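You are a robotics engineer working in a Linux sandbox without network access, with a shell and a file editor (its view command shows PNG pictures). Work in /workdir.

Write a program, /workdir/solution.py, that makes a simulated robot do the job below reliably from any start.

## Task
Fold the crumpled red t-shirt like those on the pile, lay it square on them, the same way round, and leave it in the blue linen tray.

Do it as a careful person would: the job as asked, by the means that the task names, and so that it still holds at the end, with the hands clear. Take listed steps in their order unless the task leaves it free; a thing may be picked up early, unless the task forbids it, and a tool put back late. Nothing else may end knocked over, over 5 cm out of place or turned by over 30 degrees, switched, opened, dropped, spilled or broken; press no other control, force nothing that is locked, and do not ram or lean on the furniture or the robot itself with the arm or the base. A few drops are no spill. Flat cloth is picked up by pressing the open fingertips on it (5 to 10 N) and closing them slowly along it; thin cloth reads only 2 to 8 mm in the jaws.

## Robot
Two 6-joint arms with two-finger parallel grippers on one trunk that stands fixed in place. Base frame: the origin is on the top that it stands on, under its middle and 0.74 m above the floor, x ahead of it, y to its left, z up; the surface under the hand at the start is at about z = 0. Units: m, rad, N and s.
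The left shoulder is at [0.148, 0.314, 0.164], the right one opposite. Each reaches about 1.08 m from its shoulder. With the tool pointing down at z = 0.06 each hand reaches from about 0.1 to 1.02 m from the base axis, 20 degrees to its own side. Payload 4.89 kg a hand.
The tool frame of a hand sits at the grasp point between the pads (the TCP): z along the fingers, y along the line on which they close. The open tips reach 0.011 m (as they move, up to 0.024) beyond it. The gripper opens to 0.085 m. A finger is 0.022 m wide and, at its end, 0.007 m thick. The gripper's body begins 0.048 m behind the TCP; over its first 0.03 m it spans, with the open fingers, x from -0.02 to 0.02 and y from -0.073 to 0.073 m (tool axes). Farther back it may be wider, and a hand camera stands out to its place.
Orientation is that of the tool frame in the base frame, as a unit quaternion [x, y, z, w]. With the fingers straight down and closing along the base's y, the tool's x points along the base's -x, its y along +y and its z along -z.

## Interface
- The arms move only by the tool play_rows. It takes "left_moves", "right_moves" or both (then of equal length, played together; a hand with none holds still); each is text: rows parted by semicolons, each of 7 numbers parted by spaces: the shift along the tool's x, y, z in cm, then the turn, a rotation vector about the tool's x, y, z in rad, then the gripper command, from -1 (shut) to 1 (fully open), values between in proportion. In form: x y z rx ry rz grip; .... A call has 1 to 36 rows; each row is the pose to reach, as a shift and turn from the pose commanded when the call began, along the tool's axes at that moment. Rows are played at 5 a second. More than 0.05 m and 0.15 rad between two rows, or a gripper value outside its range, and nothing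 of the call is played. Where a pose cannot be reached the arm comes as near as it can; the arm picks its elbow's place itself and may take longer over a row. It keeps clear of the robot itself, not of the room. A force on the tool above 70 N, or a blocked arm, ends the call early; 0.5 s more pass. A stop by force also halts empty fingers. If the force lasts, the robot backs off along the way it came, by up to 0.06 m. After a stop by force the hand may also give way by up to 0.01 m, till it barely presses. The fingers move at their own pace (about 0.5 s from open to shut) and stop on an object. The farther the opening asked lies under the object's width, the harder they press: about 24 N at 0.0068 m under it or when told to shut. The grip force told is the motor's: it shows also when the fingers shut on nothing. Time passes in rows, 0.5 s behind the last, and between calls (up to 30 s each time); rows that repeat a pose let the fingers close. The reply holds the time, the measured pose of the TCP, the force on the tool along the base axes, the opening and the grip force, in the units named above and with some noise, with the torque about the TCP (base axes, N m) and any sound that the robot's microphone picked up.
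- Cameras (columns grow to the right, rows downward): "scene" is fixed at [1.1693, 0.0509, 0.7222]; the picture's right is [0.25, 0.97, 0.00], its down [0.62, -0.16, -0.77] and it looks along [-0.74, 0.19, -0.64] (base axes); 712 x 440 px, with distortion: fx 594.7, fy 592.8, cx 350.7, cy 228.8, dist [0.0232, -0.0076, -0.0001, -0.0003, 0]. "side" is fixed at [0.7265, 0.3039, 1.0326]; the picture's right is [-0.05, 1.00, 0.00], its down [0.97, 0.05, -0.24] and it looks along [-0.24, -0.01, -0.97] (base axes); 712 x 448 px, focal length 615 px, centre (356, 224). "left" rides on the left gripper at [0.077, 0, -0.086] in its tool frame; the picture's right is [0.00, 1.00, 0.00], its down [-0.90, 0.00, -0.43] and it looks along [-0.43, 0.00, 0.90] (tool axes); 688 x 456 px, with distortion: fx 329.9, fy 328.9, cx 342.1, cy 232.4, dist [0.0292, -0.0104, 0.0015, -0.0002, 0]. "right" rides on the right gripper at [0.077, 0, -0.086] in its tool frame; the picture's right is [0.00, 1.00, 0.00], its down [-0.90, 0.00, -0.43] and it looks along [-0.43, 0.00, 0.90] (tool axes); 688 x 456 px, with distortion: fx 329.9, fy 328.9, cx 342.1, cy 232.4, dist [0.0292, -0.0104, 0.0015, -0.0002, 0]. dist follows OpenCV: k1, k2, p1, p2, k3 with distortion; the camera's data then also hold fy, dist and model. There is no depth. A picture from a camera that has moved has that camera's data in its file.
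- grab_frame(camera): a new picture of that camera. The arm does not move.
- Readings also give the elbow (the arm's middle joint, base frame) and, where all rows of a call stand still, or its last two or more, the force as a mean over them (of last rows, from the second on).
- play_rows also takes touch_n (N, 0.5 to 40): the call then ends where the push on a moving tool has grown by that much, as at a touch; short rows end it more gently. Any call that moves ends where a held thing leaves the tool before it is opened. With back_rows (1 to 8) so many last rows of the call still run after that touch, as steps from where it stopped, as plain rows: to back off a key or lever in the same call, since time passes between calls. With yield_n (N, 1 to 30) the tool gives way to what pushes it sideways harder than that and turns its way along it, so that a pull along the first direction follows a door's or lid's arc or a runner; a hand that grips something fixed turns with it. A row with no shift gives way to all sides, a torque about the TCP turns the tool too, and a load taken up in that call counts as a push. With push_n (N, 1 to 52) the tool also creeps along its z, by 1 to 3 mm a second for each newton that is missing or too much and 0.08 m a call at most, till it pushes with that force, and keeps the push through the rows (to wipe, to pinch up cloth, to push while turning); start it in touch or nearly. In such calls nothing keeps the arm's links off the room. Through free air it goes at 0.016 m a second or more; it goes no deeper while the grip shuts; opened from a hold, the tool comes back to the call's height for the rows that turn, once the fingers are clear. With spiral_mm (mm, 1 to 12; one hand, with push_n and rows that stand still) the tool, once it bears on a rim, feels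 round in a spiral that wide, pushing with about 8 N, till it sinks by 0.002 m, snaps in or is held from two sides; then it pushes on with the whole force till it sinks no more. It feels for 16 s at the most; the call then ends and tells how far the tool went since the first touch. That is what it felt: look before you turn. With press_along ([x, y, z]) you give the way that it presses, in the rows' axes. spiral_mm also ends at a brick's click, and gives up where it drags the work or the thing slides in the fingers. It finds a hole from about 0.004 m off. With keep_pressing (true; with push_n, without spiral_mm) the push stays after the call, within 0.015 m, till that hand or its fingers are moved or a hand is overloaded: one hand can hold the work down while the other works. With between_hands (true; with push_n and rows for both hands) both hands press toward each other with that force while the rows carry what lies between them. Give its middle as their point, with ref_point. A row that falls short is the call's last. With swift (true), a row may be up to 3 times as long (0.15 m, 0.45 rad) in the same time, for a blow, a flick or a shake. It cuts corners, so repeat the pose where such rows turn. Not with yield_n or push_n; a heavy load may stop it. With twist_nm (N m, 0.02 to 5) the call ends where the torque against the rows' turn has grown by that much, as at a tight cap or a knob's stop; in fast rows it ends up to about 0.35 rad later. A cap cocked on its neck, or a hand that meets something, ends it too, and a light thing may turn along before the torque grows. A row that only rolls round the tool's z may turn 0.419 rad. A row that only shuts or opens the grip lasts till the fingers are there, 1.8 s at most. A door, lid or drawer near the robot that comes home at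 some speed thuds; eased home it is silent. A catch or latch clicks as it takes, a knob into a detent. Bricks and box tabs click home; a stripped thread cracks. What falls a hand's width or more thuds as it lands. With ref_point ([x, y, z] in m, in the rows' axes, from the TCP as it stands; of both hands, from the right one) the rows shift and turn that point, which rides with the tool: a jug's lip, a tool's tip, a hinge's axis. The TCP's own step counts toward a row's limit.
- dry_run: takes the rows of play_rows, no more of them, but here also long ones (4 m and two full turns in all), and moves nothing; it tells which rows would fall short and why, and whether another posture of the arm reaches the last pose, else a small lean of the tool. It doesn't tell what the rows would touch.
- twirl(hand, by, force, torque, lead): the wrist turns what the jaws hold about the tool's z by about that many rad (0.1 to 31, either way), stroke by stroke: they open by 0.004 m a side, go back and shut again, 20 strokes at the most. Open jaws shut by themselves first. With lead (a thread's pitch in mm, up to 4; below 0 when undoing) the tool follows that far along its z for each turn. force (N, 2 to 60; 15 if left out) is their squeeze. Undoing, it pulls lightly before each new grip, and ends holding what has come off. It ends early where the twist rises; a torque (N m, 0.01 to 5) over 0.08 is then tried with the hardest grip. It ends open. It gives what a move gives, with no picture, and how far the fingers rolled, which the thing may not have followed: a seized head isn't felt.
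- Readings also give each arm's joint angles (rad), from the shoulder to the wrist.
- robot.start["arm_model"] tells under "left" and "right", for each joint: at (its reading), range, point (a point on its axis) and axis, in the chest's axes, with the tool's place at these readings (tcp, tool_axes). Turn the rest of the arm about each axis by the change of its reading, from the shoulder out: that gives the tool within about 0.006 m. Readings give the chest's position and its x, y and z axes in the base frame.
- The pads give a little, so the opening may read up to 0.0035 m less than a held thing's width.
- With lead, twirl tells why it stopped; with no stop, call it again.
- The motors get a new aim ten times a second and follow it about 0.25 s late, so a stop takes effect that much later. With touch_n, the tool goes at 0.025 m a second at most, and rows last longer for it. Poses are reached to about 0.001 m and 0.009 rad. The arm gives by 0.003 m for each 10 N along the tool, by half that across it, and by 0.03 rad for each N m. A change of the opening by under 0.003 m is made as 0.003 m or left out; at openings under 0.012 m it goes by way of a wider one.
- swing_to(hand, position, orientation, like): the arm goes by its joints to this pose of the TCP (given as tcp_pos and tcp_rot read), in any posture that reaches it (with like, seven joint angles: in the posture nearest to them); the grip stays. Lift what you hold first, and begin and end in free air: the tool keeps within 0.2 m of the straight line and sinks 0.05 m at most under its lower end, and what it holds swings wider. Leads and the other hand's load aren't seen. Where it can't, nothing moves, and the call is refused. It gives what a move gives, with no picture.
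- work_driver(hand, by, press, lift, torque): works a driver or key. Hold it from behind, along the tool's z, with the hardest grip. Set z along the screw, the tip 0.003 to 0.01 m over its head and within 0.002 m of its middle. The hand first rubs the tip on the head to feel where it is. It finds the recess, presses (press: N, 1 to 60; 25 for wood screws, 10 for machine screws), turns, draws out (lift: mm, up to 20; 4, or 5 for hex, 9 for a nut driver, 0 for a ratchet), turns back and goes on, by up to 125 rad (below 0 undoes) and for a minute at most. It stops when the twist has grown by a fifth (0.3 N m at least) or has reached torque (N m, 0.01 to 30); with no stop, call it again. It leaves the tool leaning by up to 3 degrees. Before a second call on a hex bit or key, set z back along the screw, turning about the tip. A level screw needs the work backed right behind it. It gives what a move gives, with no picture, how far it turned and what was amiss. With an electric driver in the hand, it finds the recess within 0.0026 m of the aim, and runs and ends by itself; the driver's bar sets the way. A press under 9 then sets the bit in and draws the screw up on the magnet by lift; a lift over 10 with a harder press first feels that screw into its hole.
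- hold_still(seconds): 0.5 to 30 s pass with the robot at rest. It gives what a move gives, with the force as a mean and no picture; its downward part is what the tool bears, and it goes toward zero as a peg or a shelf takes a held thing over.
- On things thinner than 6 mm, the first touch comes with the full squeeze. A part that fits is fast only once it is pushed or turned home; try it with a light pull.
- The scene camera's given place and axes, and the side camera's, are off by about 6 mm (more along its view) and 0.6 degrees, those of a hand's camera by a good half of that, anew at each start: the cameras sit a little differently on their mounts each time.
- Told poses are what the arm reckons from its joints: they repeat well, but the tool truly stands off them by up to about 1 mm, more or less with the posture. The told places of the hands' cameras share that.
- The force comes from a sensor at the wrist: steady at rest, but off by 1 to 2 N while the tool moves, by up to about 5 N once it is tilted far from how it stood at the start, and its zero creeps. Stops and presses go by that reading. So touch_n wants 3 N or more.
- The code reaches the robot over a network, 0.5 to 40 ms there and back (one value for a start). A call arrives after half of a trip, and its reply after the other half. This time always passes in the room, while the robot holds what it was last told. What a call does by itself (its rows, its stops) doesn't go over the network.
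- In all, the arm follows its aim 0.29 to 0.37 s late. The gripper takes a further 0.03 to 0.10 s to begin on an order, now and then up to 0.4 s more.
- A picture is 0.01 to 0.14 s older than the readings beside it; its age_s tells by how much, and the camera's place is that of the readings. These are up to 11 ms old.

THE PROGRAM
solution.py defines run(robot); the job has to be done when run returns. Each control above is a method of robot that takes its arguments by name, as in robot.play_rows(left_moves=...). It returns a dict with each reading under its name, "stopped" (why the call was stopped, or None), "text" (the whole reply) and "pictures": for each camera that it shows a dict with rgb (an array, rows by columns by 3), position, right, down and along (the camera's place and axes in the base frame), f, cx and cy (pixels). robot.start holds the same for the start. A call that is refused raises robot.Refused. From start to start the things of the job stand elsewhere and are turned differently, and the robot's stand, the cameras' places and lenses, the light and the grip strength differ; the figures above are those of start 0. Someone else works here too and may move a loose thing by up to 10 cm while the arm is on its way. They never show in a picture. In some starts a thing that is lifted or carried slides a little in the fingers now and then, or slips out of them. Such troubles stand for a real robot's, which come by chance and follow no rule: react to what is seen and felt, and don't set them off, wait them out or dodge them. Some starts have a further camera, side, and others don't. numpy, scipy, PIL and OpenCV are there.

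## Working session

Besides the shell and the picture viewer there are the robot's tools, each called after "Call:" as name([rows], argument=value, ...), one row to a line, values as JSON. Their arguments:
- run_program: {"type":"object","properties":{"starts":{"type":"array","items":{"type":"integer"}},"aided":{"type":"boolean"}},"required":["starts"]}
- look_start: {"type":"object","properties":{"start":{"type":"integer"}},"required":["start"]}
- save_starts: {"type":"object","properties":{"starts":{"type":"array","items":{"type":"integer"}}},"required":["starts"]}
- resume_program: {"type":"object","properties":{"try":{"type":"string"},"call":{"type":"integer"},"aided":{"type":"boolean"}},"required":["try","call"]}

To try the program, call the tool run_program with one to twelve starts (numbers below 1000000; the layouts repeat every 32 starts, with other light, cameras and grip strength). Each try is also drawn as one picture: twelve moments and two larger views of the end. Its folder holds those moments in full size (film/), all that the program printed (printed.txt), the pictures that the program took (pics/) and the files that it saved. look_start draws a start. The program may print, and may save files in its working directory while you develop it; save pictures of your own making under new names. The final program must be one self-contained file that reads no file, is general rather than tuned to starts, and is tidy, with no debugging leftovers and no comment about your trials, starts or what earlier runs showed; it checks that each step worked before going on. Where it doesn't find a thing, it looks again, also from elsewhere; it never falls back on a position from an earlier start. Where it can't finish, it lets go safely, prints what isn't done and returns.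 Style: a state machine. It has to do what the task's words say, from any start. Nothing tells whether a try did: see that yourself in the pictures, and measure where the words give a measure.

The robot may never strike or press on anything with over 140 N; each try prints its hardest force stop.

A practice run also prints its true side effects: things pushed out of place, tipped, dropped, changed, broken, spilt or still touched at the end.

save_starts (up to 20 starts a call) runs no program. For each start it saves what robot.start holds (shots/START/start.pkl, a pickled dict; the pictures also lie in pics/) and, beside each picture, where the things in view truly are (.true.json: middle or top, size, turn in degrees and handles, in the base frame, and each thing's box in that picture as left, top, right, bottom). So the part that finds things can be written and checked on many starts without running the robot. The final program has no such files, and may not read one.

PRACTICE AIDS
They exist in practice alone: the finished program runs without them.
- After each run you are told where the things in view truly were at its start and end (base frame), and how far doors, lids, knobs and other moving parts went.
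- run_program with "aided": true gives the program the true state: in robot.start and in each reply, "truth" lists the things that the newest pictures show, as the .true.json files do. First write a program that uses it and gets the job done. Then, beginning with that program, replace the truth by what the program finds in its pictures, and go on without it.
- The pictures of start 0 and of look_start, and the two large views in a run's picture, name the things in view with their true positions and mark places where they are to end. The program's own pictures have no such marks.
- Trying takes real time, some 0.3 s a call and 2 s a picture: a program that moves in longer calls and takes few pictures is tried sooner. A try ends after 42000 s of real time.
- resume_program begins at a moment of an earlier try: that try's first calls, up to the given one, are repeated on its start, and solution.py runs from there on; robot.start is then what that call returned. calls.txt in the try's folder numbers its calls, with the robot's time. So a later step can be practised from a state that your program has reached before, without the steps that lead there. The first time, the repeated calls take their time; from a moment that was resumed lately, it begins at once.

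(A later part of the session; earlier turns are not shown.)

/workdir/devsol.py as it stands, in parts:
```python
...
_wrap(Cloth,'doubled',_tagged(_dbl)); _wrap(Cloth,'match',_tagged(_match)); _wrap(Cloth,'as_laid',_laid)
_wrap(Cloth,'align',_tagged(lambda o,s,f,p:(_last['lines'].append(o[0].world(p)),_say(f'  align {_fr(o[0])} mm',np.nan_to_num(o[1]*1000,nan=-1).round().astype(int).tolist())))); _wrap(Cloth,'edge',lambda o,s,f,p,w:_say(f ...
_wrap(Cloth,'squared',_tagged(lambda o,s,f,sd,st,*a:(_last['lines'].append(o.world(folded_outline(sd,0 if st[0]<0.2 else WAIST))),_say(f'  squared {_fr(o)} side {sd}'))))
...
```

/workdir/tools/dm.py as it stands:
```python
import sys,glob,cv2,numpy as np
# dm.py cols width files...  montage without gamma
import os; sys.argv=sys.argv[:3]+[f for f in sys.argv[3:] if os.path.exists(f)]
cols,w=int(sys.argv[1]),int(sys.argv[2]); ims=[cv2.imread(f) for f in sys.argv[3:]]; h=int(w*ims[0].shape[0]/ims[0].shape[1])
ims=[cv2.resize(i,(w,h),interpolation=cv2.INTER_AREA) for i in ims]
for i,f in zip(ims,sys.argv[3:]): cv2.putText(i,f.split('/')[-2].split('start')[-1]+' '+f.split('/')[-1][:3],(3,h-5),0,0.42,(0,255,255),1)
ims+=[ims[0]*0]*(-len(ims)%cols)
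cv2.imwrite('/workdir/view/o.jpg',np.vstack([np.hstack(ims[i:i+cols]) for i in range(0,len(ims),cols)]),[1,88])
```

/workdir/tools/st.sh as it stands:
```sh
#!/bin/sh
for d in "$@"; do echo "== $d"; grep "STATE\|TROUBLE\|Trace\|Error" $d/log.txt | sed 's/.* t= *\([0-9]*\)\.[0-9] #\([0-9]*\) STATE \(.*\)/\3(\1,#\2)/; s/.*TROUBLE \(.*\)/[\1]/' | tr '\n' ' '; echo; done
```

View /workdir/view/o.jpg

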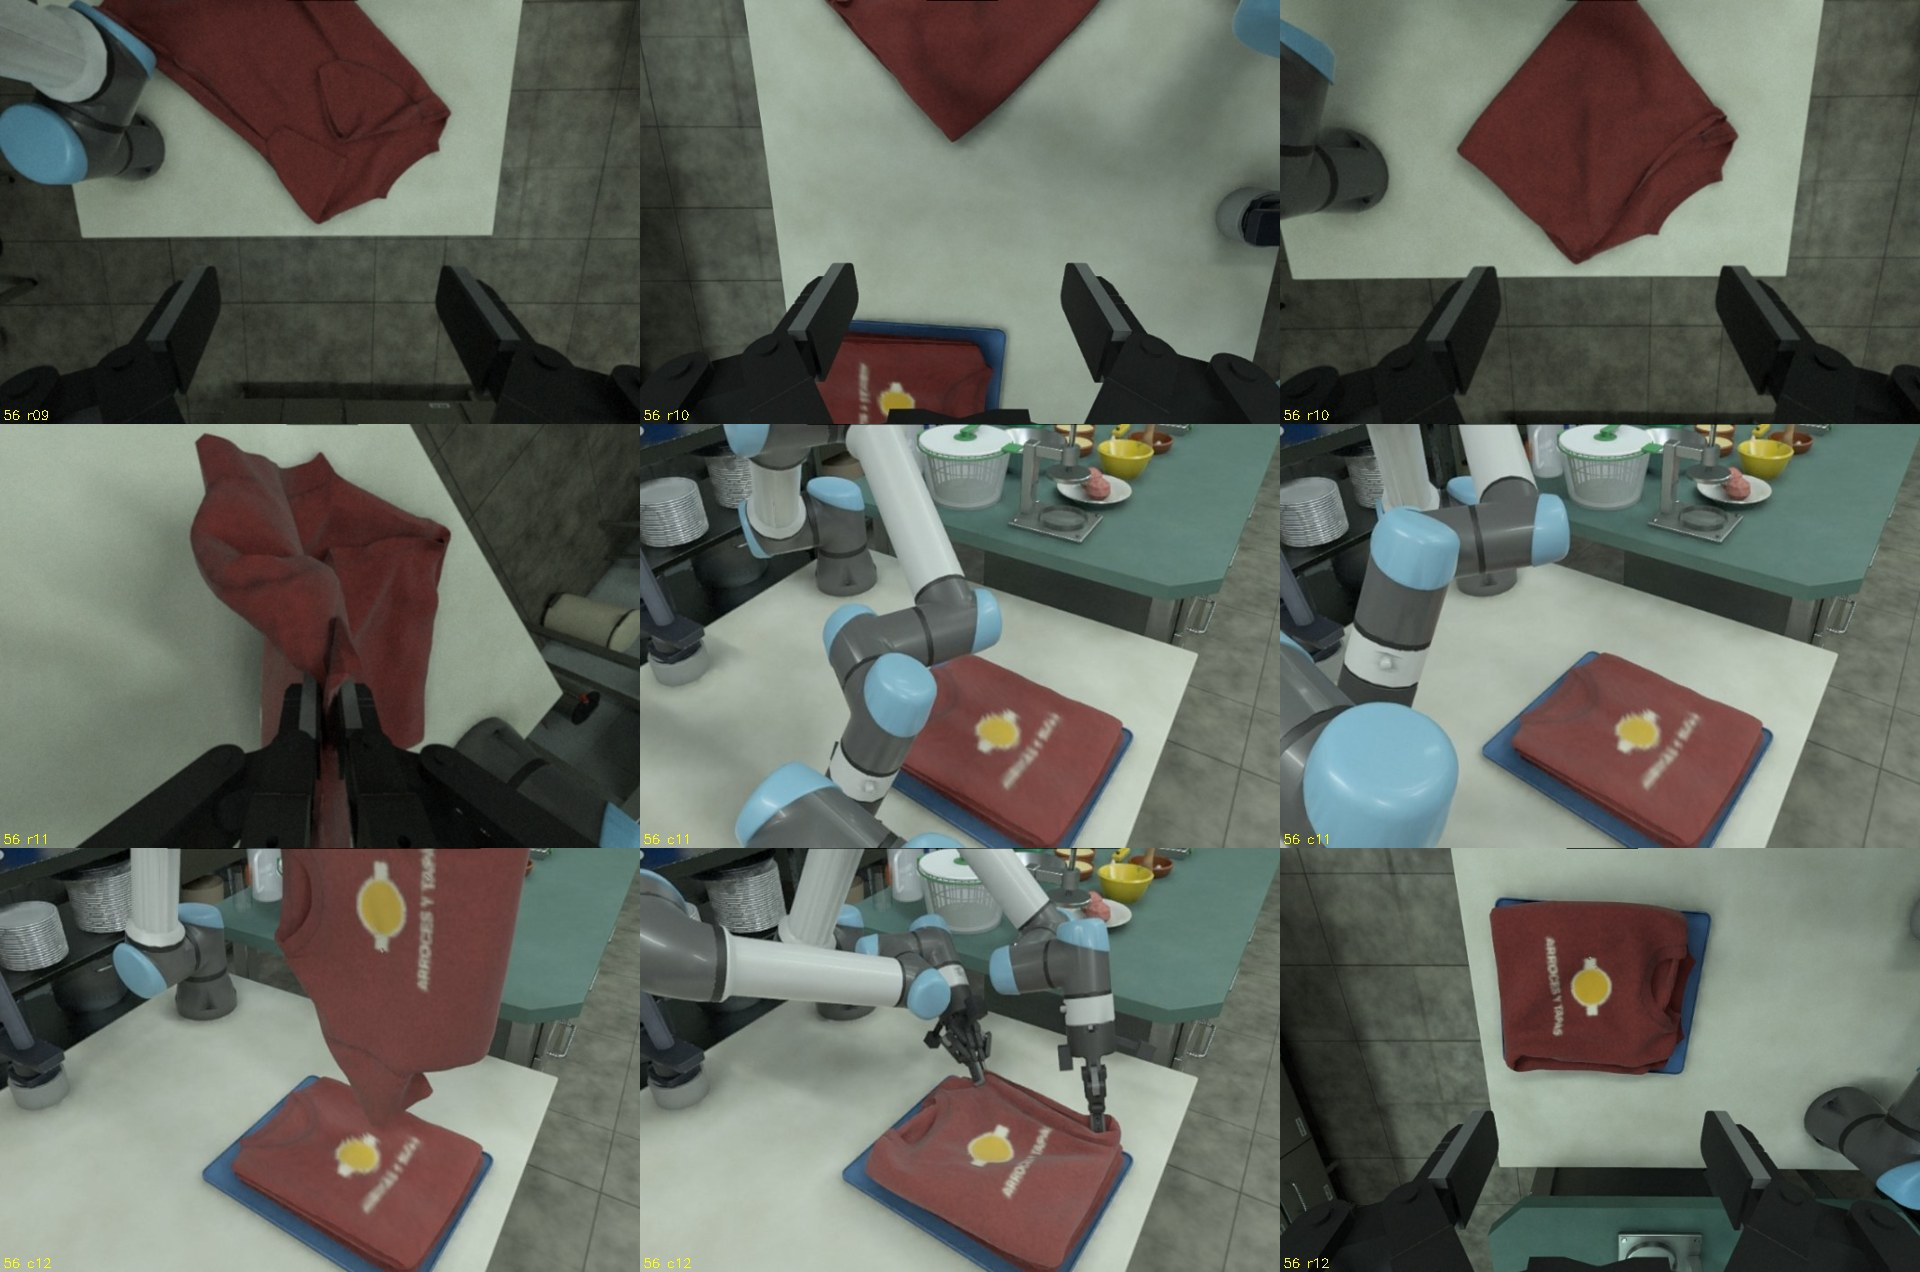

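```bash
cd /workdir; for r in 016_start50 016_start56 015_start38 015_start42 015_start47 015_start48 016_start41; do echo == $r; grep -A300 "STATE fold_side\|STATE fold_hem" runs/$r/log.txt | grep "straight\|squared\|edge from \[0.[3-6][0-9]*, 0.0\] way (0, 1)\|0.45, \|0.12, " | grep -v "from \[0.\(3\|42\|54\|35\|41\|47\|53\|59\), " | cut -c20- | tr '\n' ';' | sed 's/  */ /g; s/edge from//g'; echo; done; python3 tools/dm.py 4 480 $(for r in 016_start50 016_start56 015_start38 015_start42 015_start47 015_start48; do ls runs/$r/r*_peel0.jpg | tail -1; ls runs/$r/c*_drape.jpg | tail -2 | head -1; done)
```

```text
== 016_start50
 straight (0.502,0.300,-103.9) side 1; squared (0.506,0.299,-104.4) side 1;  [0.12, 0.108] way (-1, 0): 0.149;  [0.12, -0.192] way (-1, 0): 0.143; squared (0.520,0.294,-105.6) side 1;  [0.45, 0.1] way (-1, 0): 0.169;  [0.45, -0.1] way (-1, 0): 0.176;  [0.555, 0.0] way (0, 1): 0.126;  [0.323, 0.0] way (0, 1): 0.138; play | [0.684, 0.293, 0.574] F[-0.7, 0.8, -0.5] g0.0056 | [0.45, 0.278, 0.569] F[3.2, -1.0, 3.0] g0.0064;
== 016_start56
 straight (0.205,-0.023,-43.8) side 1; squared (0.205,-0.025,-43.2) side 1;  [0.12, 0.108] way (-1, 0): 0.146;  [0.12, -0.2] way (-1, 0): 0.147; squared (0.220,-0.021,-44.5) side 1;  [0.45, 0.1] way (-1, 0): 0.165;  [0.45, -0.1] way (-1, 0): 0.169;  [0.546, 0.0] way (0, 1): 0.122;  [0.327, 0.0] way (0, 1): 0.135;
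== 015_start38
 straight (0.158,-0.016,-38.2) side 1; squared (0.174,-0.001,-41.0) side 1;  [0.12, 0.112] way (-1, 0): 0.147;  [0.12, -0.2] way (-1, 0): 0.135; squared (0.175,0.001,-41.3) side 1;  [0.45, 0.1] way (-1, 0): 0.161;  [0.45, -0.1] way (-1, 0): 0.163;  [0.566, 0.0] way (0, 1): 0.133;  [0.331, 0.0] way (0, 1): 0.131; play | [0.511, -0.12, 0.033] F[-0.5, 0.8, 1.2] g0.0601 | [0.688, -0.272, 0.032] F[-0.6, -0.1, 3.7] g0.0601; squared (0.178,-0.004,-40.7) side 1;  [0.45, 0.1] way (-1, 0): 0.170;  [0.45, -0.1] way (-1, 0): 0.170;  [0.55, 0.0] way (0, 1): 0.131;  [0.322, 0.0] way (0, 1): 0.129;
== 015_start42
 straight (0.151,-0.000,-38.8) side 1; play | [0.452, -0.025, 0.579] F[-0.6, 0.3, 1.0] g0.0852 | [0.45, -0.476, 0.58] F[0.4, -0.3, 0.5] g0.0852; squared (0.158,-0.000,-39.1) side 1;  [0.12, 0.112] way (-1, 0): 0.139;  [0.12, -0.2] way (-1, 0): 0.126; squared (0.166,0.006,-40.3) side 1;  [0.45, 0.1] way (-1, 0): 0.158;  [0.45, -0.1] way (-1, 0): 0.163;  [0.552, 0.0] way (0, 1): 0.131;  [0.334, 0.0] way (0, 1): 0.135;
== 015_start47
 straight (0.533,0.248,-110.9) side 1; squared (0.534,0.248,-111.7) side 1;  [0.12, 0.112] way (-1, 0): 0.158;  [0.12, -0.2] way (-1, 0): 0.135; squared (0.536,0.239,-111.5) side 1;  [0.45, 0.1] way (-1, 0): 0.161;  [0.45, -0.1] way (-1, 0): 0.166;  [0.568, 0.0] way (0, 1): 0.133;  [0.331, 0.0] way (0, 1): 0.134;
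== 015_start48
 straight (0.340,0.185,-69.7) side 1; squared (0.351,0.186,-70.8) side 1;  [0.12, 0.112] way (-1, 0): 0.161;  [0.12, -0.2] way (-1, 0): 0.143; squared (0.366,0.183,-71.9) side 1;  [0.45, 0.1] way (-1, 0): 0.169;  [0.45, -0.1] way (-1, 0): 0.181;  [0.57, 0.0] way (0, 1): 0.130;  [0.323, 0.0] way (0, 1): 0.145;
== 016_start41
 squared (0.444,0.287,-123.9) side -1;  [0.12, -0.108] way (-1, 0): 0.089;  [0.12, 0.141] way (-1, 0): 0.130; squared (0.424,0.296,-122.7) side -1;  [0.45, -0.1] way (-1, 0): 0.151;  [0.45, 0.1] way (-1, 0): 0.150;  [0.345, 0.0] way (0, 1): 0.244; squared (0.459,0.239,-125.9) side -1;  [0.12, -0.108] way (-1, 0): 0.103;  [0.12, 0.2] way (-1, 0): 0.128; squared (0.453,0.229,-126.1) side -1;  [0.45, -0.1] way (-1, 0): 0.136;  [0.45, 0.1] way (-1, 0): 0.156;  [0.339, 0.0] way (0, 1): 0.220; play | [0.134, 0.018, 0.034] F[0.8, 1.5, 0.4] g0.0592 | [0.034, -0.12, 0.034] F[-0.8, -2.6, 4.3] g0.0602;
```

View /workdir/view/o.jpg

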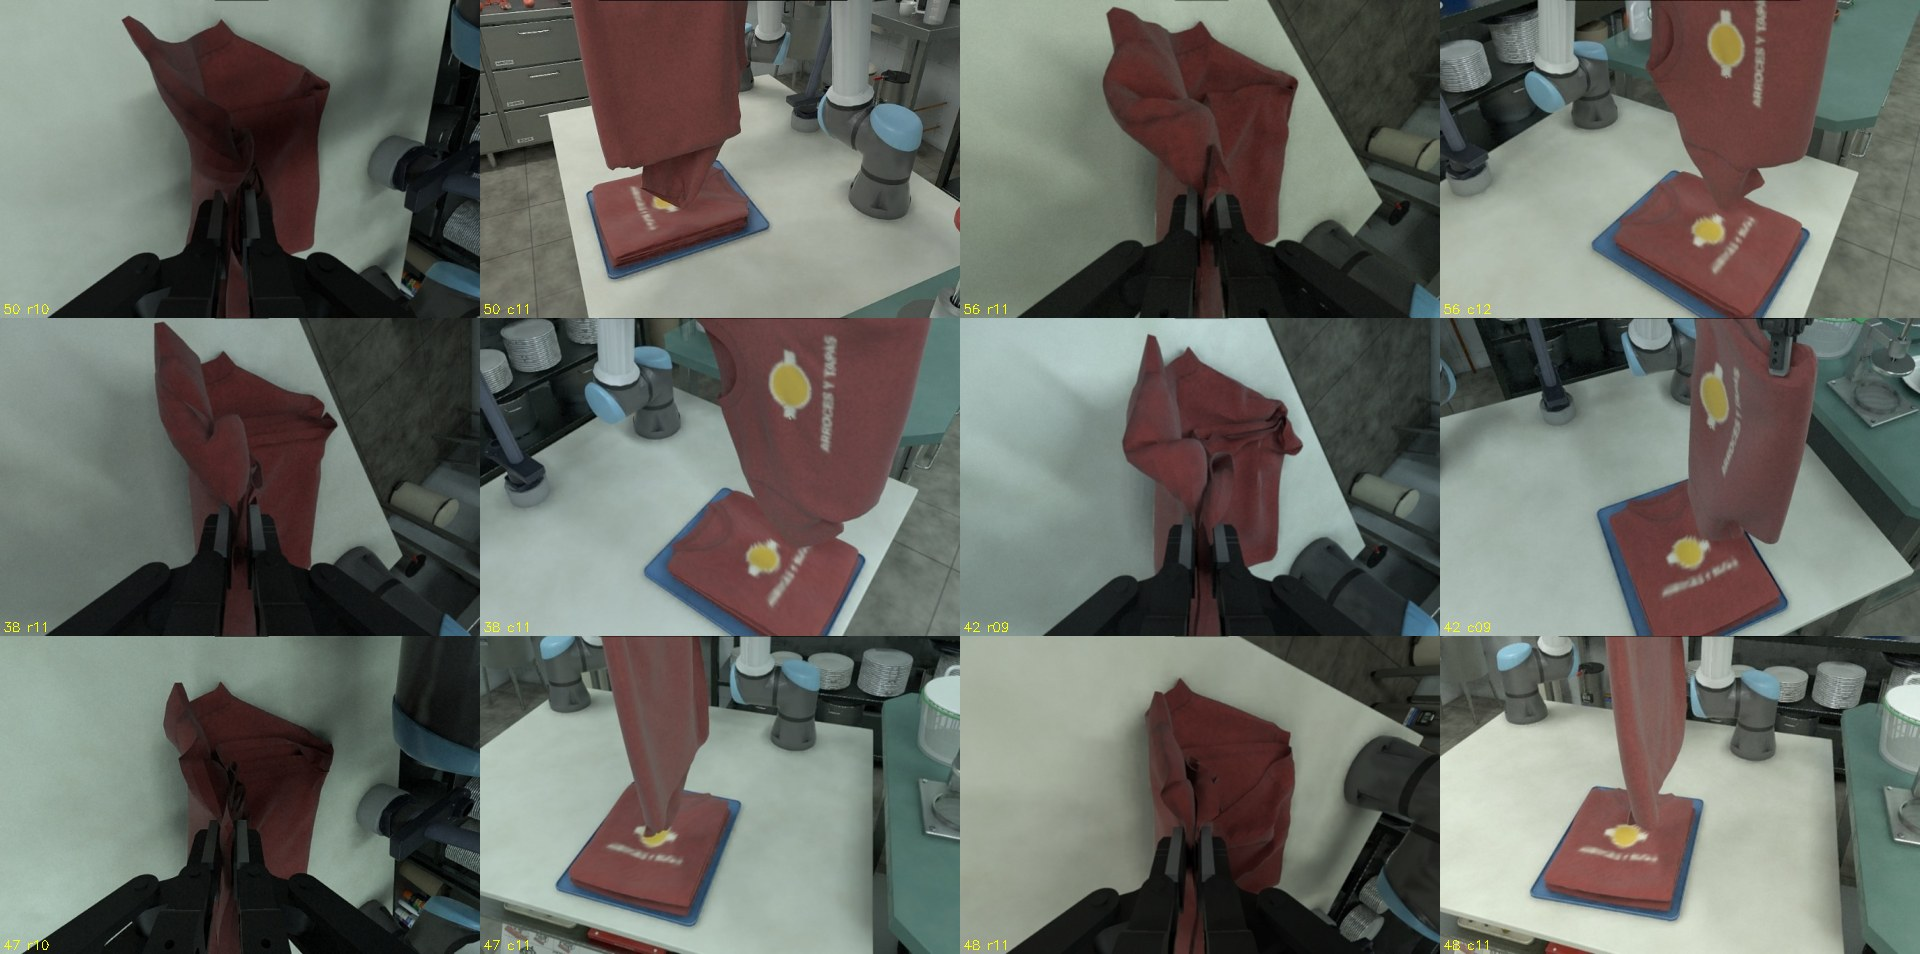

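```bash
cd /workdir; cat tools/ms.py; grep -A40 "STATE drape" runs/015_start38/log.txt | cut -c1-200 | head -24; python3 tools/ms.py runs/016_start50 runs/016_start56 runs/015_start38 runs/015_start42 runs/015_start47 runs/015_start48
```

```text
# ms.py runs... : the half folded shirt at its last measure, in the shirt's frame, with grasps and truth
import sys,glob,re,pickle,cv2,numpy as np
sys.path.insert(0,'/workdir'); import final as F
out=[]
for run in sys.argv[1:]:
  for st in sorted(glob.glob(run+'/s*_fetch_tray.pkl')):
    J=pickle.load(open(st,'rb'))['job']; fr=F.Frame(*J['shirt'][1:]); n=int(st.split('/')[-1][1:4]); side=J['side']; J.setdefault('grasps',J.get('packet') and J['packet'][0])
    fs=[f for f in sorted(glob.glob(run+'/r*_measure*.jpg')) if n-6<int(f.split('/')[-1][1:4])<=n]; res=0.00095
    x,y=np.meshgrid(np.arange(0.70,0.24,-res),np.arange(0.18,-0.28,-res),indexing='ij'); P=fr.world(np.stack([x,side*y],-1)); best=None
    for f in fs:
        pic,clear=pickle.load(open(f[:-4]+'.pkl','rb')); im=cv2.imread(f); clear=cv2.imdecode(clear,0)
        px,d=F.project(pic,np.dstack([P,np.full(x.shape,0.012)]).astype(np.float32)); px=px.astype(np.float32)
        k=cv2.remap(clear,px,None,0); o=cv2.remap(im,px,None,cv2.INTER_CUBIC); sc=k.mean()-0.3*np.linalg.norm(np.array(pic['position'])-[*fr.world([0.47,0]),0])
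        if best is None or sc>best[0]: best=sc,o
    o=best[1].astype('f4'); red=o[...,2]>1.4*o[...,1]; o=(255*np.clip(o/np.median(o[...,2][red])*0.72,0,1)**1.3).astype('u1')
    to=lambda p:np.round(np.c_[(0.18-side*p[:,1])/res,(0.70-p[:,0])/res]).astype(np.int32)
    cv2.polylines(o,[to(F.folded_outline(side,0.282))],True,(0,255,255),1)
    for p in to(np.array(J['grasps'])): cv2.circle(o,tuple(map(int,p)),5,(0,255,0),1)
    for p in to(fr.local(J['laid'])): cv2.circle(o,tuple(map(int,p)),5,(255,255,0),1)
    log=open(run+'/log.txt').read(); m=[m for m in re.finditer(r'#(\d+) +truth open \S+ neck (\[.*?\]) own (\[\[.*?\]\])',log) if int(m[1])<=n]
    if m:
        q=fr.local([eval(m[-1][2])]+eval(m[-1][3])); print(run,side,'grasps',np.round(J['grasps'],3).tolist(),'truth',q.round(3).tolist())
        for p in to(q): cv2.circle(o,tuple(map(int,p)),3,(255,0,255),-1)
    cv2.putText(o,run.split('/')[-1],(4,16),0,0.55,(0,0,255),2); out.append(o)
out+=[out[0]*0]*(-len(out)%4)
cv2.imwrite('/workdir/view/o.jpg',np.vstack([np.hstack(out[i:i+4]) for i in range(0,len(out),4)]),[1,88])
 4944s t=181.8 #90 STATE drape
 4986s t=187.1 #91   play  | [0.511, -0.12, 0.033] F[-0.5, 0.8, 1.2] g0.0601 | [0.688, -0.272, 0.032] F[-0.6, -0.1, 3.7] g0.0601
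 5131s t=190.4 #92   play  | [0.495, -0.139, 0.038] F[-0.1, 0.5, 0.5] g0.0081 | [0.671, -0.291, 0.036] F[-0.5, -1.4, 0.4] g0.0052
 5216s t=192.2 #94   play  | [0.428, -0.214, 0.19] F[-0.2, 0.4, -0.1] g0.0081 | [0.604, -0.367, 0.19] F[-0.1, -1.3, -0.2] g0.0052
 5290s t=194.0 #96   play  | [0.512, -0.118, 0.037] F[-0.3, 0.3, 0.9] g0.0601 | [0.688, -0.272, 0.038] F[-0.2, -1.4, 0.5] g0.0601
 5348s t=195.9 #97   play  | [0.542, -0.082, 0.136] F[-0.4, 0.2, 0.4] g0.0429 | [0.719, -0.236, 0.137] F[-0.3, -1.6, 0.3] g0.0432
 5348s t=195.9 #97 STATE measure
 5363s t=199.7 #98   play  | [0.492, -0.065, 0.449] F[0.2, 0.1, -0.5] g0.0853 | [0.494, -0.435, 0.45] F[0.6, 0.9, -0.3] g0.0853
 5368s t=199.7 #100   cloth area 0.122 hidden 0.0000 up False letters False at [0.494, -0.332]
 5368s t=199.7 #100   match (0.183,0.010,-42.3) iou 0.942
 5368s t=199.7 #100   edge from [0.35, 0.0] way (0, 1): 0.128
 5368s t=199.7 #100   edge from [0.41, 0.0] way (0, 1): 0.131
 5368s t=199.7 #100   edge from [0.47, 0.0] way (0, 1): 0.134
 5368s t=199.7 #100   edge from [0.53, 0.0] way (0, 1): 0.133
 5368s t=199.7 #100   edge from [0.59, 0.0] way (0, 1): 0.130
 5368s t=199.7 #100   edge from [0.55, 0.08] way (1, 0): 0.106
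 5368s t=199.7 #100   edge from [0.55, 0.06] way (1, 0): 0.103
 5368s t=199.7 #100   edge from [0.55, -0.06] way (1, 0): 0.091
 5368s t=199.7 #100   edge from [0.55, -0.08] way (1, 0): 0.089
 5368s t=199.7 #100   squared (0.178,-0.004,-40.7) side 1
 5368s t=199.7 #100   edge from [0.45, 0.1] way (-1, 0): 0.170
 5368s t=199.7 #100   edge from [0.45, -0.1] way (-1, 0): 0.170
 5368s t=199.7 #100   edge from [0.55, 0.0] way (0, 1): 0.131
 5368s t=199.7 #100   edge from [0.322, 0.0] way (0, 1): 0.129
```

View /workdir/view/o.jpg

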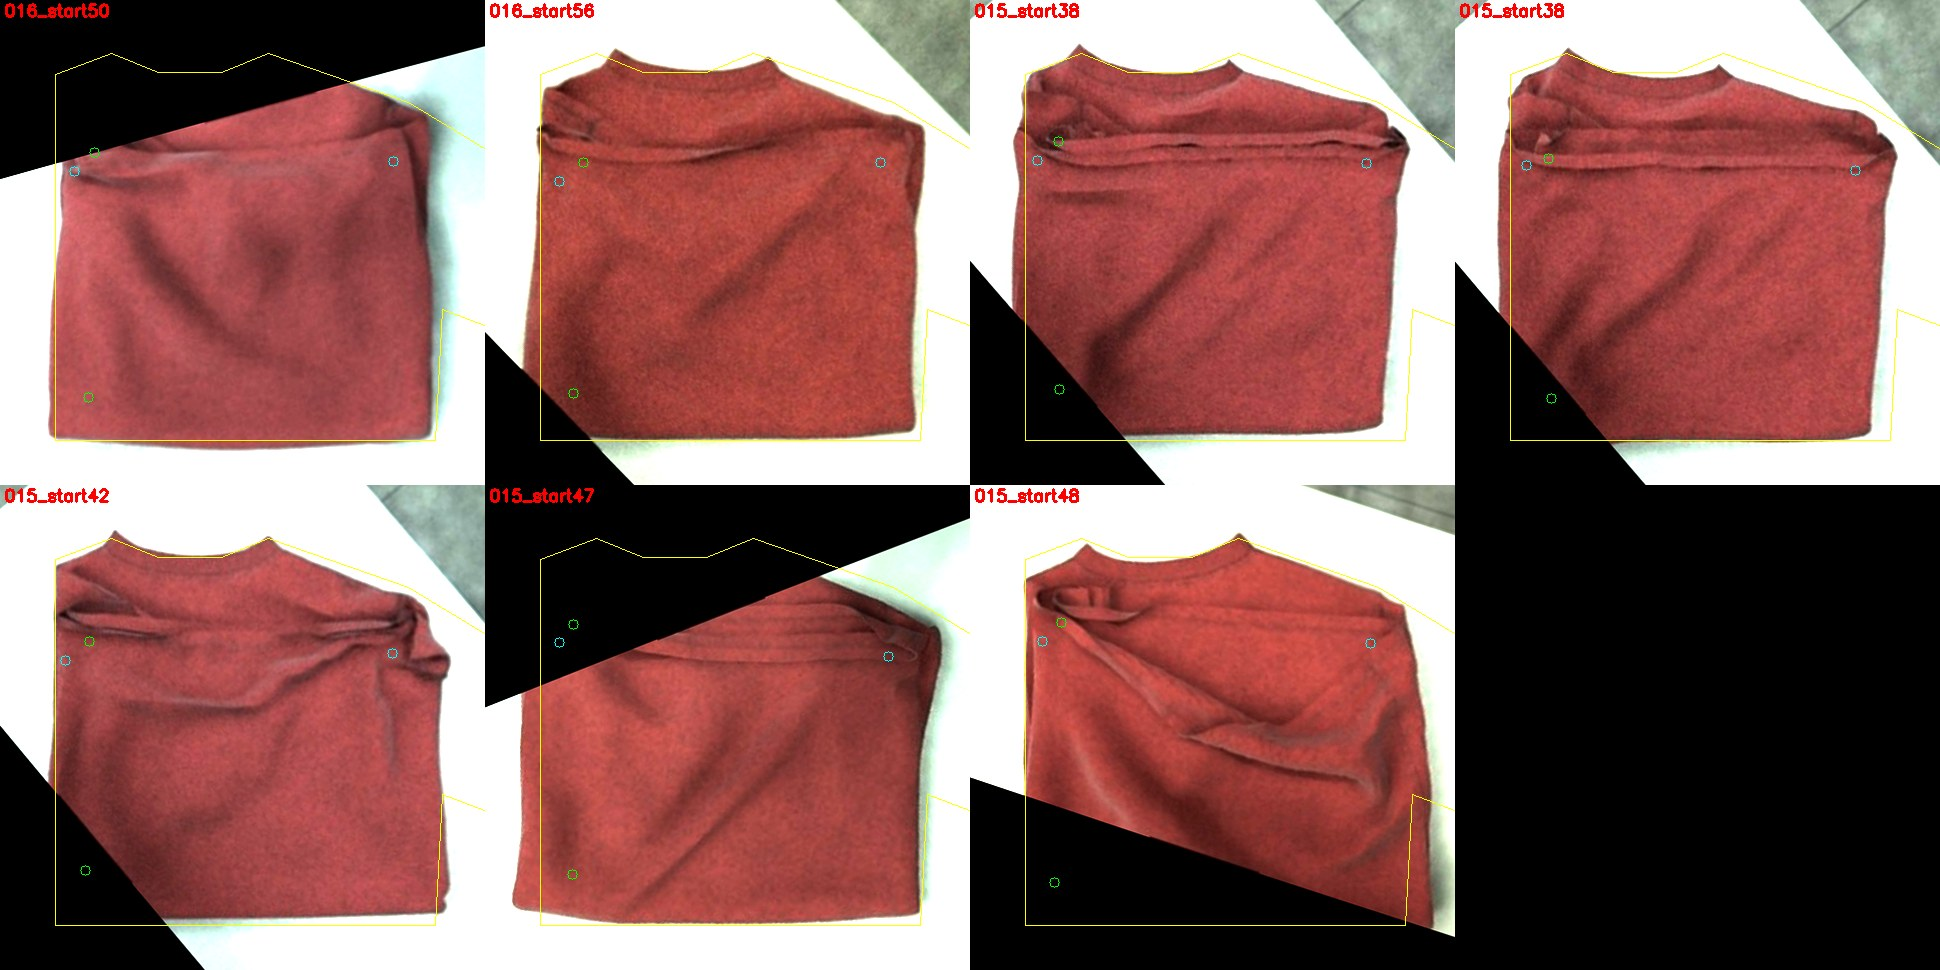

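```bash
cd /workdir; ls -la src_v6 src_v7 runs/015_start42 | head -40; for v in src_v6 src_v7 src; do echo == $v; grep -n -A1 "^ZIGZAG\|^PACKET\|^LAST_\|^BITE" $v/c_job.py | grep -v "^--\|#"; grep "^SHIRT_LENGTH" $v/b_eyes.py; grep -A7 "^def pile_layout" $v/c_job.py; grep -A4 "^def raised_places" $v/c_job.py; done
```

```text
runs/015_start42:
total 43628
drwxr-xr-x  4 agent agent    4096 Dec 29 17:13 .
drwxr-xr-x 56 agent agent    4096 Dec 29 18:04 ..
-rw-r--r--  1 agent agent   39823 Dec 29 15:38 c011_pull_out.jpg
-rw-r--r--  1 agent agent   39225 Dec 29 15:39 c013_pull_out.jpg
-rw-r--r--  1 agent agent   37983 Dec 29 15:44 c015_trail.jpg
-rw-r--r--  1 agent agent   37772 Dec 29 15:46 c017_take_far_end.jpg
-rw-r--r--  1 agent agent   40251 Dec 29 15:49 c020_take_far_end.jpg
-rw-r--r--  1 agent agent   40142 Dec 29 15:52 c022_take_far_end.jpg
-rw-r--r--  1 agent agent   36232 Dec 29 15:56 c024_take_far_end.jpg
-rw-r--r--  1 agent agent   38625 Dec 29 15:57 c026_take_far_end.jpg
-rw-r--r--  1 agent agent   37795 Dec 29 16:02 c028_trail.jpg
-rw-r--r--  1 agent agent   37538 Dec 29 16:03 c030_take_far_end.jpg
-rw-r--r--  1 agent agent   40208 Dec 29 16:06 c033_take_far_end.jpg
-rw-r--r--  1 agent agent   40341 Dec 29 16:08 c035_take_far_end.jpg
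-rw-r--r--  1 agent agent   35379 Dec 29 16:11 c037_take_far_end.jpg
-rw-r--r--  1 agent agent   34930 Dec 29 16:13 c039_take_far_end.jpg
-rw-r--r--  1 agent agent   38513 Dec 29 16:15 c041_lay_open.jpg
-rw-r--r--  1 agent agent   41290 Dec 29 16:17 c043_lay_open.jpg
-rw-r--r--  1 agent agent   42762 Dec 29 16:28 c050_spread.jpg
-rw-r--r--  1 agent agent   37813 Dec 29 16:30 c052_spread.jpg
-rw-r--r--  1 agent agent   38573 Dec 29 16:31 c054_draw_flat.jpg
-rw-r--r--  1 agent agent   39318 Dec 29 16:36 c056_draw_flat.jpg
-rw-r--r--  1 agent agent   42724 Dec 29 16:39 c063_fold_side.jpg
-rw-r--r--  1 agent agent   40437 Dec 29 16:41 c065_fold_side.jpg
-rw-r--r--  1 agent agent   40501 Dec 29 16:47 c072_fold_hem.jpg
-rw-r--r--  1 agent agent   40601 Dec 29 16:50 c074_fold_hem.jpg
-rw-r--r--  1 agent agent   41069 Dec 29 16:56 c090_drape.jpg
-rw-r--r--  1 agent agent   39225 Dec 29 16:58 c092_drape.jpg
-rw-r--r--  1 agent agent   36552 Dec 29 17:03 c095_drape.jpg
-rw-r--r--  1 agent agent   40273 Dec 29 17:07 c097_drape.jpg
-rw-r--r--  1 agent agent    2262 Jan  1  1970 calls.txt
-rw-r--r--  1 agent agent   19512 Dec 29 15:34 d01_pile.jpg
-rw-r--r--  1 agent agent   35091 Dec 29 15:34 d02_table.jpg
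-rw-r--r--  1 agent agent   32155 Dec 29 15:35 d03_pull_out.jpg
-rw-r--r--  1 agent agent   27424 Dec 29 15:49 d04_take_far_end.jpg
-rw-r--r--  1 agent agent   31849 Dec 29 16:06 d05_take_far_end.jpg
-rw-r--r--  1 agent agent   43867 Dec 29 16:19 d06_spread.jpg
-rw-r--r--  1 agent agent   42396 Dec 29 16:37 d07_fold_side.jpg
== src_v6
8:PACKET = 0.362
9-WAIST = SHIRT_LENGTH - PACKET
16:LAST_ROUND, TIME_LIMIT, PATIENCE = 750, 1100, 20
17-FAST, CARRY, SLOW = 0.55, 0.33, 0.15
28:ZIGZAG = [(CARRY, 0.087, 0.51, 1), (0.2, 0.345, 0.298, 1), (0.2, 0.16, 0.18, 0.4), (0.2, 0.033, 0.067, 0), (0.1, 0, 0.018, 0)]
30:LAST_INSETS = (0.011, 0.019)
32:BITE, TILT, SWEEP = 0.036, 0.45, 0.027
33-
SHIRT_LENGTH, SHOULDER, SIDE_FOLD = OUTLINE[:, 0].max(), 0.63, 0.132
def pile_layout(hands, side, packet):
    """The layout, in the pile's frame, of the half folded shirt that is held at two places on its crease."""
    along = packet.middle - packet.grasps[:, 0] + [-0.008, 0.002]
    lack = np.clip(HALF_OUTLINE[0, 1] - packet.breadth, -0.03, 0.015)
    stages = [(speed, {hand: np.array([x, side * (PILE_HALF[1] - inset - back - gain * lack), PILE_TOP + height])
                       for hand, x, inset in zip(hands, along, LAST_INSETS)}) for speed, back, height, gain in ZIGZAG]
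    return Layout(stages, side * PI / 2, PILE_OUTLINE)

def raised_places(places):
    """Where places on the hem go when it is brought up over the waist, and a little farther if they fall short."""
    along = 2 * WAIST - GATHER - places[:, 0]
    return np.c_[along + np.clip(0.53 - along, 0, 0.02) + [0, 0.01], places[:, 1] + 0.004 * np.sign(places[0, 1])]

== src_v7
8:PACKET = 0.362
9-WAIST = SHIRT_LENGTH - PACKET
30:ZIGZAG = [(CARRY, 0.087, 0.51, 1), (0.2, 0.345, 0.298, 1), (0.2, 0.16, 0.18, 0.4), (0.2, 0.033, 0.067, 0), (0.1, 0, 0.018, 0)]
32:LAST_INSETS = (0.011, 0.019)
34:BITE, TILT, SWEEP = 0.036, 0.45, 0.027
35-
SHIRT_LENGTH, SHOULDER, SIDE_FOLD = OUTLINE[:, 0].max(), 0.63, 0.132
def pile_layout(hands, side, packet):
    """The layout, in the pile's frame, of the half folded shirt that is held at two places on its crease."""
    along = packet.middle - packet.grasps[:, 0] + [-0.008, 0.002]
    lack = np.clip(HALF_OUTLINE[0, 1] - packet.breadth, -0.03, 0.015)
    stages = [(speed, {hand: np.array([x, side * (PILE_HALF[1] - inset - back - gain * lack), PILE_TOP + height])
                       for hand, x, inset in zip(hands, along, LAST_INSETS)}) for speed, back, height, gain in ZIGZAG]
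    return Layout(stages, side * PI / 2, PILE_OUTLINE)

def raised_places(places):
    """Where places on the hem go when it is brought up over the waist, and a little farther if they fall short."""
    along = 2 * WAIST - GATHER - places[:, 0]
    return np.c_[along + np.clip(0.53 - along, 0, 0.02) + [0, 0.01], places[:, 1] + 0.004 * np.sign(places[0, 1])]

== src
8:PACKET = 0.366
9-WAIST = SHIRT_LENGTH - PACKET
29:ZIGZAG = [(CARRY, 0.061, 0.008, 0.51), (0.2, 0.319, 0.008, 0.298), (0.2, 0.152, 0.004, 0.18), (0.2, 0.033, 0, 0.067),
30-          (0.1, 0, 0, 0.018)]
32:LAST_OUTSETS = (0.028, 0.012)
34:BITE, TILT, SWEEP = 0.036, 0.45, 0.027
35-
SHIRT_LENGTH, SHOULDER, SIDE_FOLD = OUTLINE[:, 0].max(), 0.63, 0.128
def pile_layout(hands, side, packet):
    """The layout, in the pile's frame, of the half folded shirt that is held at two places on its crease."""
    ends = np.c_[packet.middle - packet.grasps[:, 0] + [-0.005, 0.002], side * packet.grasps[:, 1] + LAST_OUTSETS]
    lack = np.clip(HALF_OUTLINE[0, 1] - packet.breadth, -0.03, 0.015) / 2
    stages = [(speed, {hand: np.array([x - up, side * (y - back - lack * min(height / 0.3, 1)), PILE_TOP + height])
                       for hand, (x, y) in zip(hands, ends)}) for speed, back, up, height in ZIGZAG]
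    return Layout(stages, side * PI / 2, PILE_OUTLINE)

def raised_places(places):
    """Where places on the hem go when it is brought up over the waist, and a little farther if they fall short."""
    along = 2 * WAIST - GATHER - places[:, 0]
    return np.c_[along + np.clip(0.53 - along, 0, 0.02) + [0, 0.01], places[:, 1] + 0.004 * np.sign(places[0, 1])]
```

```bash
cd /workdir; sh tools/st.sh runs/016_start41; R=runs/016_start41; ls $R/d*.jpg $R/c*draw_flat.jpg| sed 's#.*/##' | tr '\n' ' '; grep -A12 "STATE draw_flat" $R/log.txt | grep "play\|match\|squared" | cut -c1-200;  python3 tools/dm.py 3 640 $R/d*fold_hem.jpg $R/d*check.jpg $(ls $R/r*fold_hem*.jpg) $(ls $R/c*draw_flat.jpg | tail -2)
```

```text
== runs/016_start41
survey(0,#0) make_room(4,#5) assess(20,#14) pull_out(23,#17) trail(39,#25) take_far_end(45,#27) lay_open(62,#38) assess(70,#43) spread(74,#46) draw_flat(92,#51) fold_hem(101,#56) measure(124,#68) fetch_tray(130,#74) drape(160,#90) [drape: the arms cannot make the move] recover(160,#90) make_room(166,#91) assess(193,#107) pull_out(197,#113) trail(212,#124) take_far_end(218,#126) trail(234,#137) take_far_end(240,#139) lay_open(259,#150) assess(267,#155) spread(271,#158) draw_flat(289,#163) fold_hem(298,#168) measure(320,#180) fetch_tray(325,#186) drape(358,#202) check(384,#213) finish(386,#215) 
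c053_draw_flat.jpg c055_draw_flat.jpg c165_draw_flat.jpg c167_draw_flat.jpg d01_pile.jpg d02_table.jpg d03_pull_out.jpg d04_take_far_end.jpg d05_spread.jpg d06_fold_hem.jpg d07_pile.jpg d08_assess.jpg d09_pull_out.jpg d10_take_far_end.jpg d11_take_far_end.jpg d12_spread.jpg d13_fold_hem.jpg d14_pile.jpg d15_drape.jpg d16_peel.jpg d17_check.jpg  1989s t= 94.9 #52   play touch_n | [0.658, 0.039, 0.664] F[-1.4, -0.7, -0.1] g0.0064 | [0.336, -0.39, 0.671] F[2.8, 2.9, -0.1] g0.0032 STOP stopped in row 4 (left hand): the force on the tool changed
 2138s t= 99.3 #54   play  | [0.379, 0.245, 0.036] F[-2.2, 0.5, 2.3] g0.0064 | [0.062, -0.16, 0.035] F[0.9, 2.4, 2.1] g0.0032
 2207s t=101.2 #56   play  | [0.405, 0.226, 0.144] F[-0.5, 0.6, 0.8] g0.0422 | [0.084, -0.18, 0.141] F[0.1, 0.8, 0.9] g0.0432
 2229s t=104.0 #57   play  | [0.32, 0.136, 0.579] F[-0.9, 0.4, 0.1] g0.0851 | [0.321, -0.315, 0.58] F[0.7, -1.1, -1.0] g0.0851
 2240s t=106.8 #60   play  | [0.324, 0.323, 0.579] F[-0.4, 0.7, 0.1] g0.0851 | [0.324, -0.129, 0.58] F[1.0, -0.5, -0.7] g0.0851
 2244s t=106.8 #62   match (0.411,0.297,-119.5) iou 0.920
 7177s t=291.9 #164   play touch_n | [0.668, 0.058, 0.664] F[0.6, 0.0, -0.6] g0.0051 | [0.325, -0.404, 0.674] F[1.5, 1.7, -0.8] g0.0038 STOP stopped in row 5 (left hand): the force on the tool changed
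 7298s t=296.3 #166   play  | [0.394, 0.258, 0.035] F[-0.9, -0.4, 0.5] g0.0051 | [0.055, -0.17, 0.032] F[-2.2, 3.3, 10.6] g0.0038
 7358s t=298.4 #168   play  | [0.416, 0.241, 0.144] F[-0.8, 0.6, -0.1] g0.0422 | [0.075, -0.19, 0.138] F[0.1, 2.4, 1.3] g0.0422
 7373s t=301.1 #169   play  | [0.321, 0.138, 0.579] F[-0.7, 0.9, -0.1] g0.0851 | [0.322, -0.317, 0.578] F[1.0, -0.6, -0.4] g0.0851
 7382s t=302.9 #172   play  | [0.339, 0.311, 0.58] F[0.0, 0.7, -0.2] g0.0851 | [0.34, -0.141, 0.579] F[1.4, -0.4, -0.7] g0.0851
 7385s t=302.9 #174   match (0.461,0.233,-126.1) iou 0.994
```

View /workdir/view/o.jpg

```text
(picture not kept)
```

```bash
cd /workdir; R=runs/016_start41; grep "as_laid\|doubled\|cloth area" $R/log.txt | cut -c1-260; grep -A3 "STATE spread" $R/log.txt | cut -c1-160; python3 tools/dm.py 3 640 $R/d05*.jpg $R/d12*.jpg $R/c053*.jpg  $R/c165*.jpg $R/c055*.jpg $R/d15*.jpg
```

```text
   25s t=  4.3 #5   cloth area 0.042 hidden 0.0000 up True letters False at [0.261, 0.037]
  132s t= 23.5 #17   cloth area 0.042 hidden 0.0000 up True letters False at [0.264, 0.039]
  144s t= 25.4 #20   cloth area 0.044 hidden 0.0000 up True letters False at [0.265, 0.04]
  845s t= 47.8 #30   cloth area 0.057 hidden 0.0025 up False letters False at [0.448, 0.157]
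 1530s t= 74.7 #46   cloth area 0.201 hidden 0.0000 up True letters True at [0.385, 0.183]
 2232s t=104.0 #59   cloth area 0.204 hidden 0.0018 up False letters False at [0.296, -0.006]
 2244s t=106.8 #62   cloth area 0.207 hidden 0.0000 up False letters False at [0.292, -0.009]
 2934s t=128.3 #71   cloth area 0.123 hidden 0.0008 up False letters False at [0.212, -0.118]
 2945s t=130.3 #74   cloth area 0.121 hidden 0.0000 up False letters False at [0.213, -0.12]
 3262s t=195.3 #110   cloth area 0.115 hidden 0.0022 up False letters False at [0.218, -0.115]
 3273s t=197.4 #113   cloth area 0.120 hidden 0.0000 up False letters False at [0.213, -0.121]
 3284s t=199.3 #116   cloth area 0.117 hidden 0.0020 up False letters False at [0.219, -0.115]
 3296s t=201.3 #119   cloth area 0.121 hidden 0.0000 up False letters False at [0.213, -0.121]
 4237s t=220.8 #129   cloth area 0.014 hidden 0.0024 up False letters False at [0.57, 0.247]
 5366s t=243.1 #142   cloth area 0.080 hidden 0.0000 up False letters False at [0.575, 0.202]
 6645s t=271.0 #158   cloth area 0.159 hidden 0.0003 up True letters True at [0.286, 0.006]
 6646s t=271.0 #158   doubled iou 0.854 pleats 0.038
 6646s t=271.0 #158   as_laid {('hem', 1): [0.433, 0.385], ('sleeve', 1): [0.464, -0.025], ('shoulder', 1): [0.4, -0.131], ('sleeve', -1): [0.024, -0.195], ('shoulder', -1): [-0.014, -0.17]}
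 7376s t=301.1 #171   cloth area 0.207 hidden 0.0024 up False letters False at [0.327, -0.029]
 7384s t=302.9 #174   cloth area 0.214 hidden 0.0004 up False letters False at [0.317, -0.037]
 7979s t=323.2 #183   cloth area 0.107 hidden 0.0022 up False letters False at [0.214, -0.158]
 7990s t=325.4 #186   cloth area 0.109 hidden 0.0003 up False letters False at [0.212, -0.166]
 1530s t= 74.7 #46 STATE spread
 1562s t= 80.7 #47   play  | [0.61, 0.511, 0.027] F[-0.2, 1.8, 0.9] g0.0429 | [0.548, 0.033, 0.025] F[0.3, -0.6, 1.1] g0.0429
 1797s t= 88.5 #48   play  | [0.61, 0.511, 0.04] F[0.6, 2.4, -0.3] g0.0064 | [0.548, 0.033, 0.039] F[0.4, -0.3, -0.4] g0.0032
 1931s t= 92.8 #50   play  | [0.647, 0.018, 0.666] F[2.0, 1.8, 0.6] g0.0064 | [0.347, -0.375, 0.672] F[1.1, 0.0, -0.5] g0.0032
--
 6646s t=271.0 #158 STATE spread
 6686s t=277.5 #159   play  | [0.433, 0.383, 0.025] F[0.0, 0.8, 0.6] g0.0429 | [0.4, -0.129, 0.025] F[0.3, 0.0, 1.1] g0.0429
 7004s t=285.6 #160   play  | [0.434, 0.382, 0.039] F[-0.4, 1.1, -0.3] g0.0051 | [0.4, -0.129, 0.04] F[0.3, -0.3, -0.5] g0.0038
 7116s t=289.5 #162   play  | [0.647, 0.034, 0.666] F[3.4, 2.3, -0.3] g0.0051 | [0.346, -0.378, 0.672] F[0.6, 0.1, -1.2] g0.0038
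```

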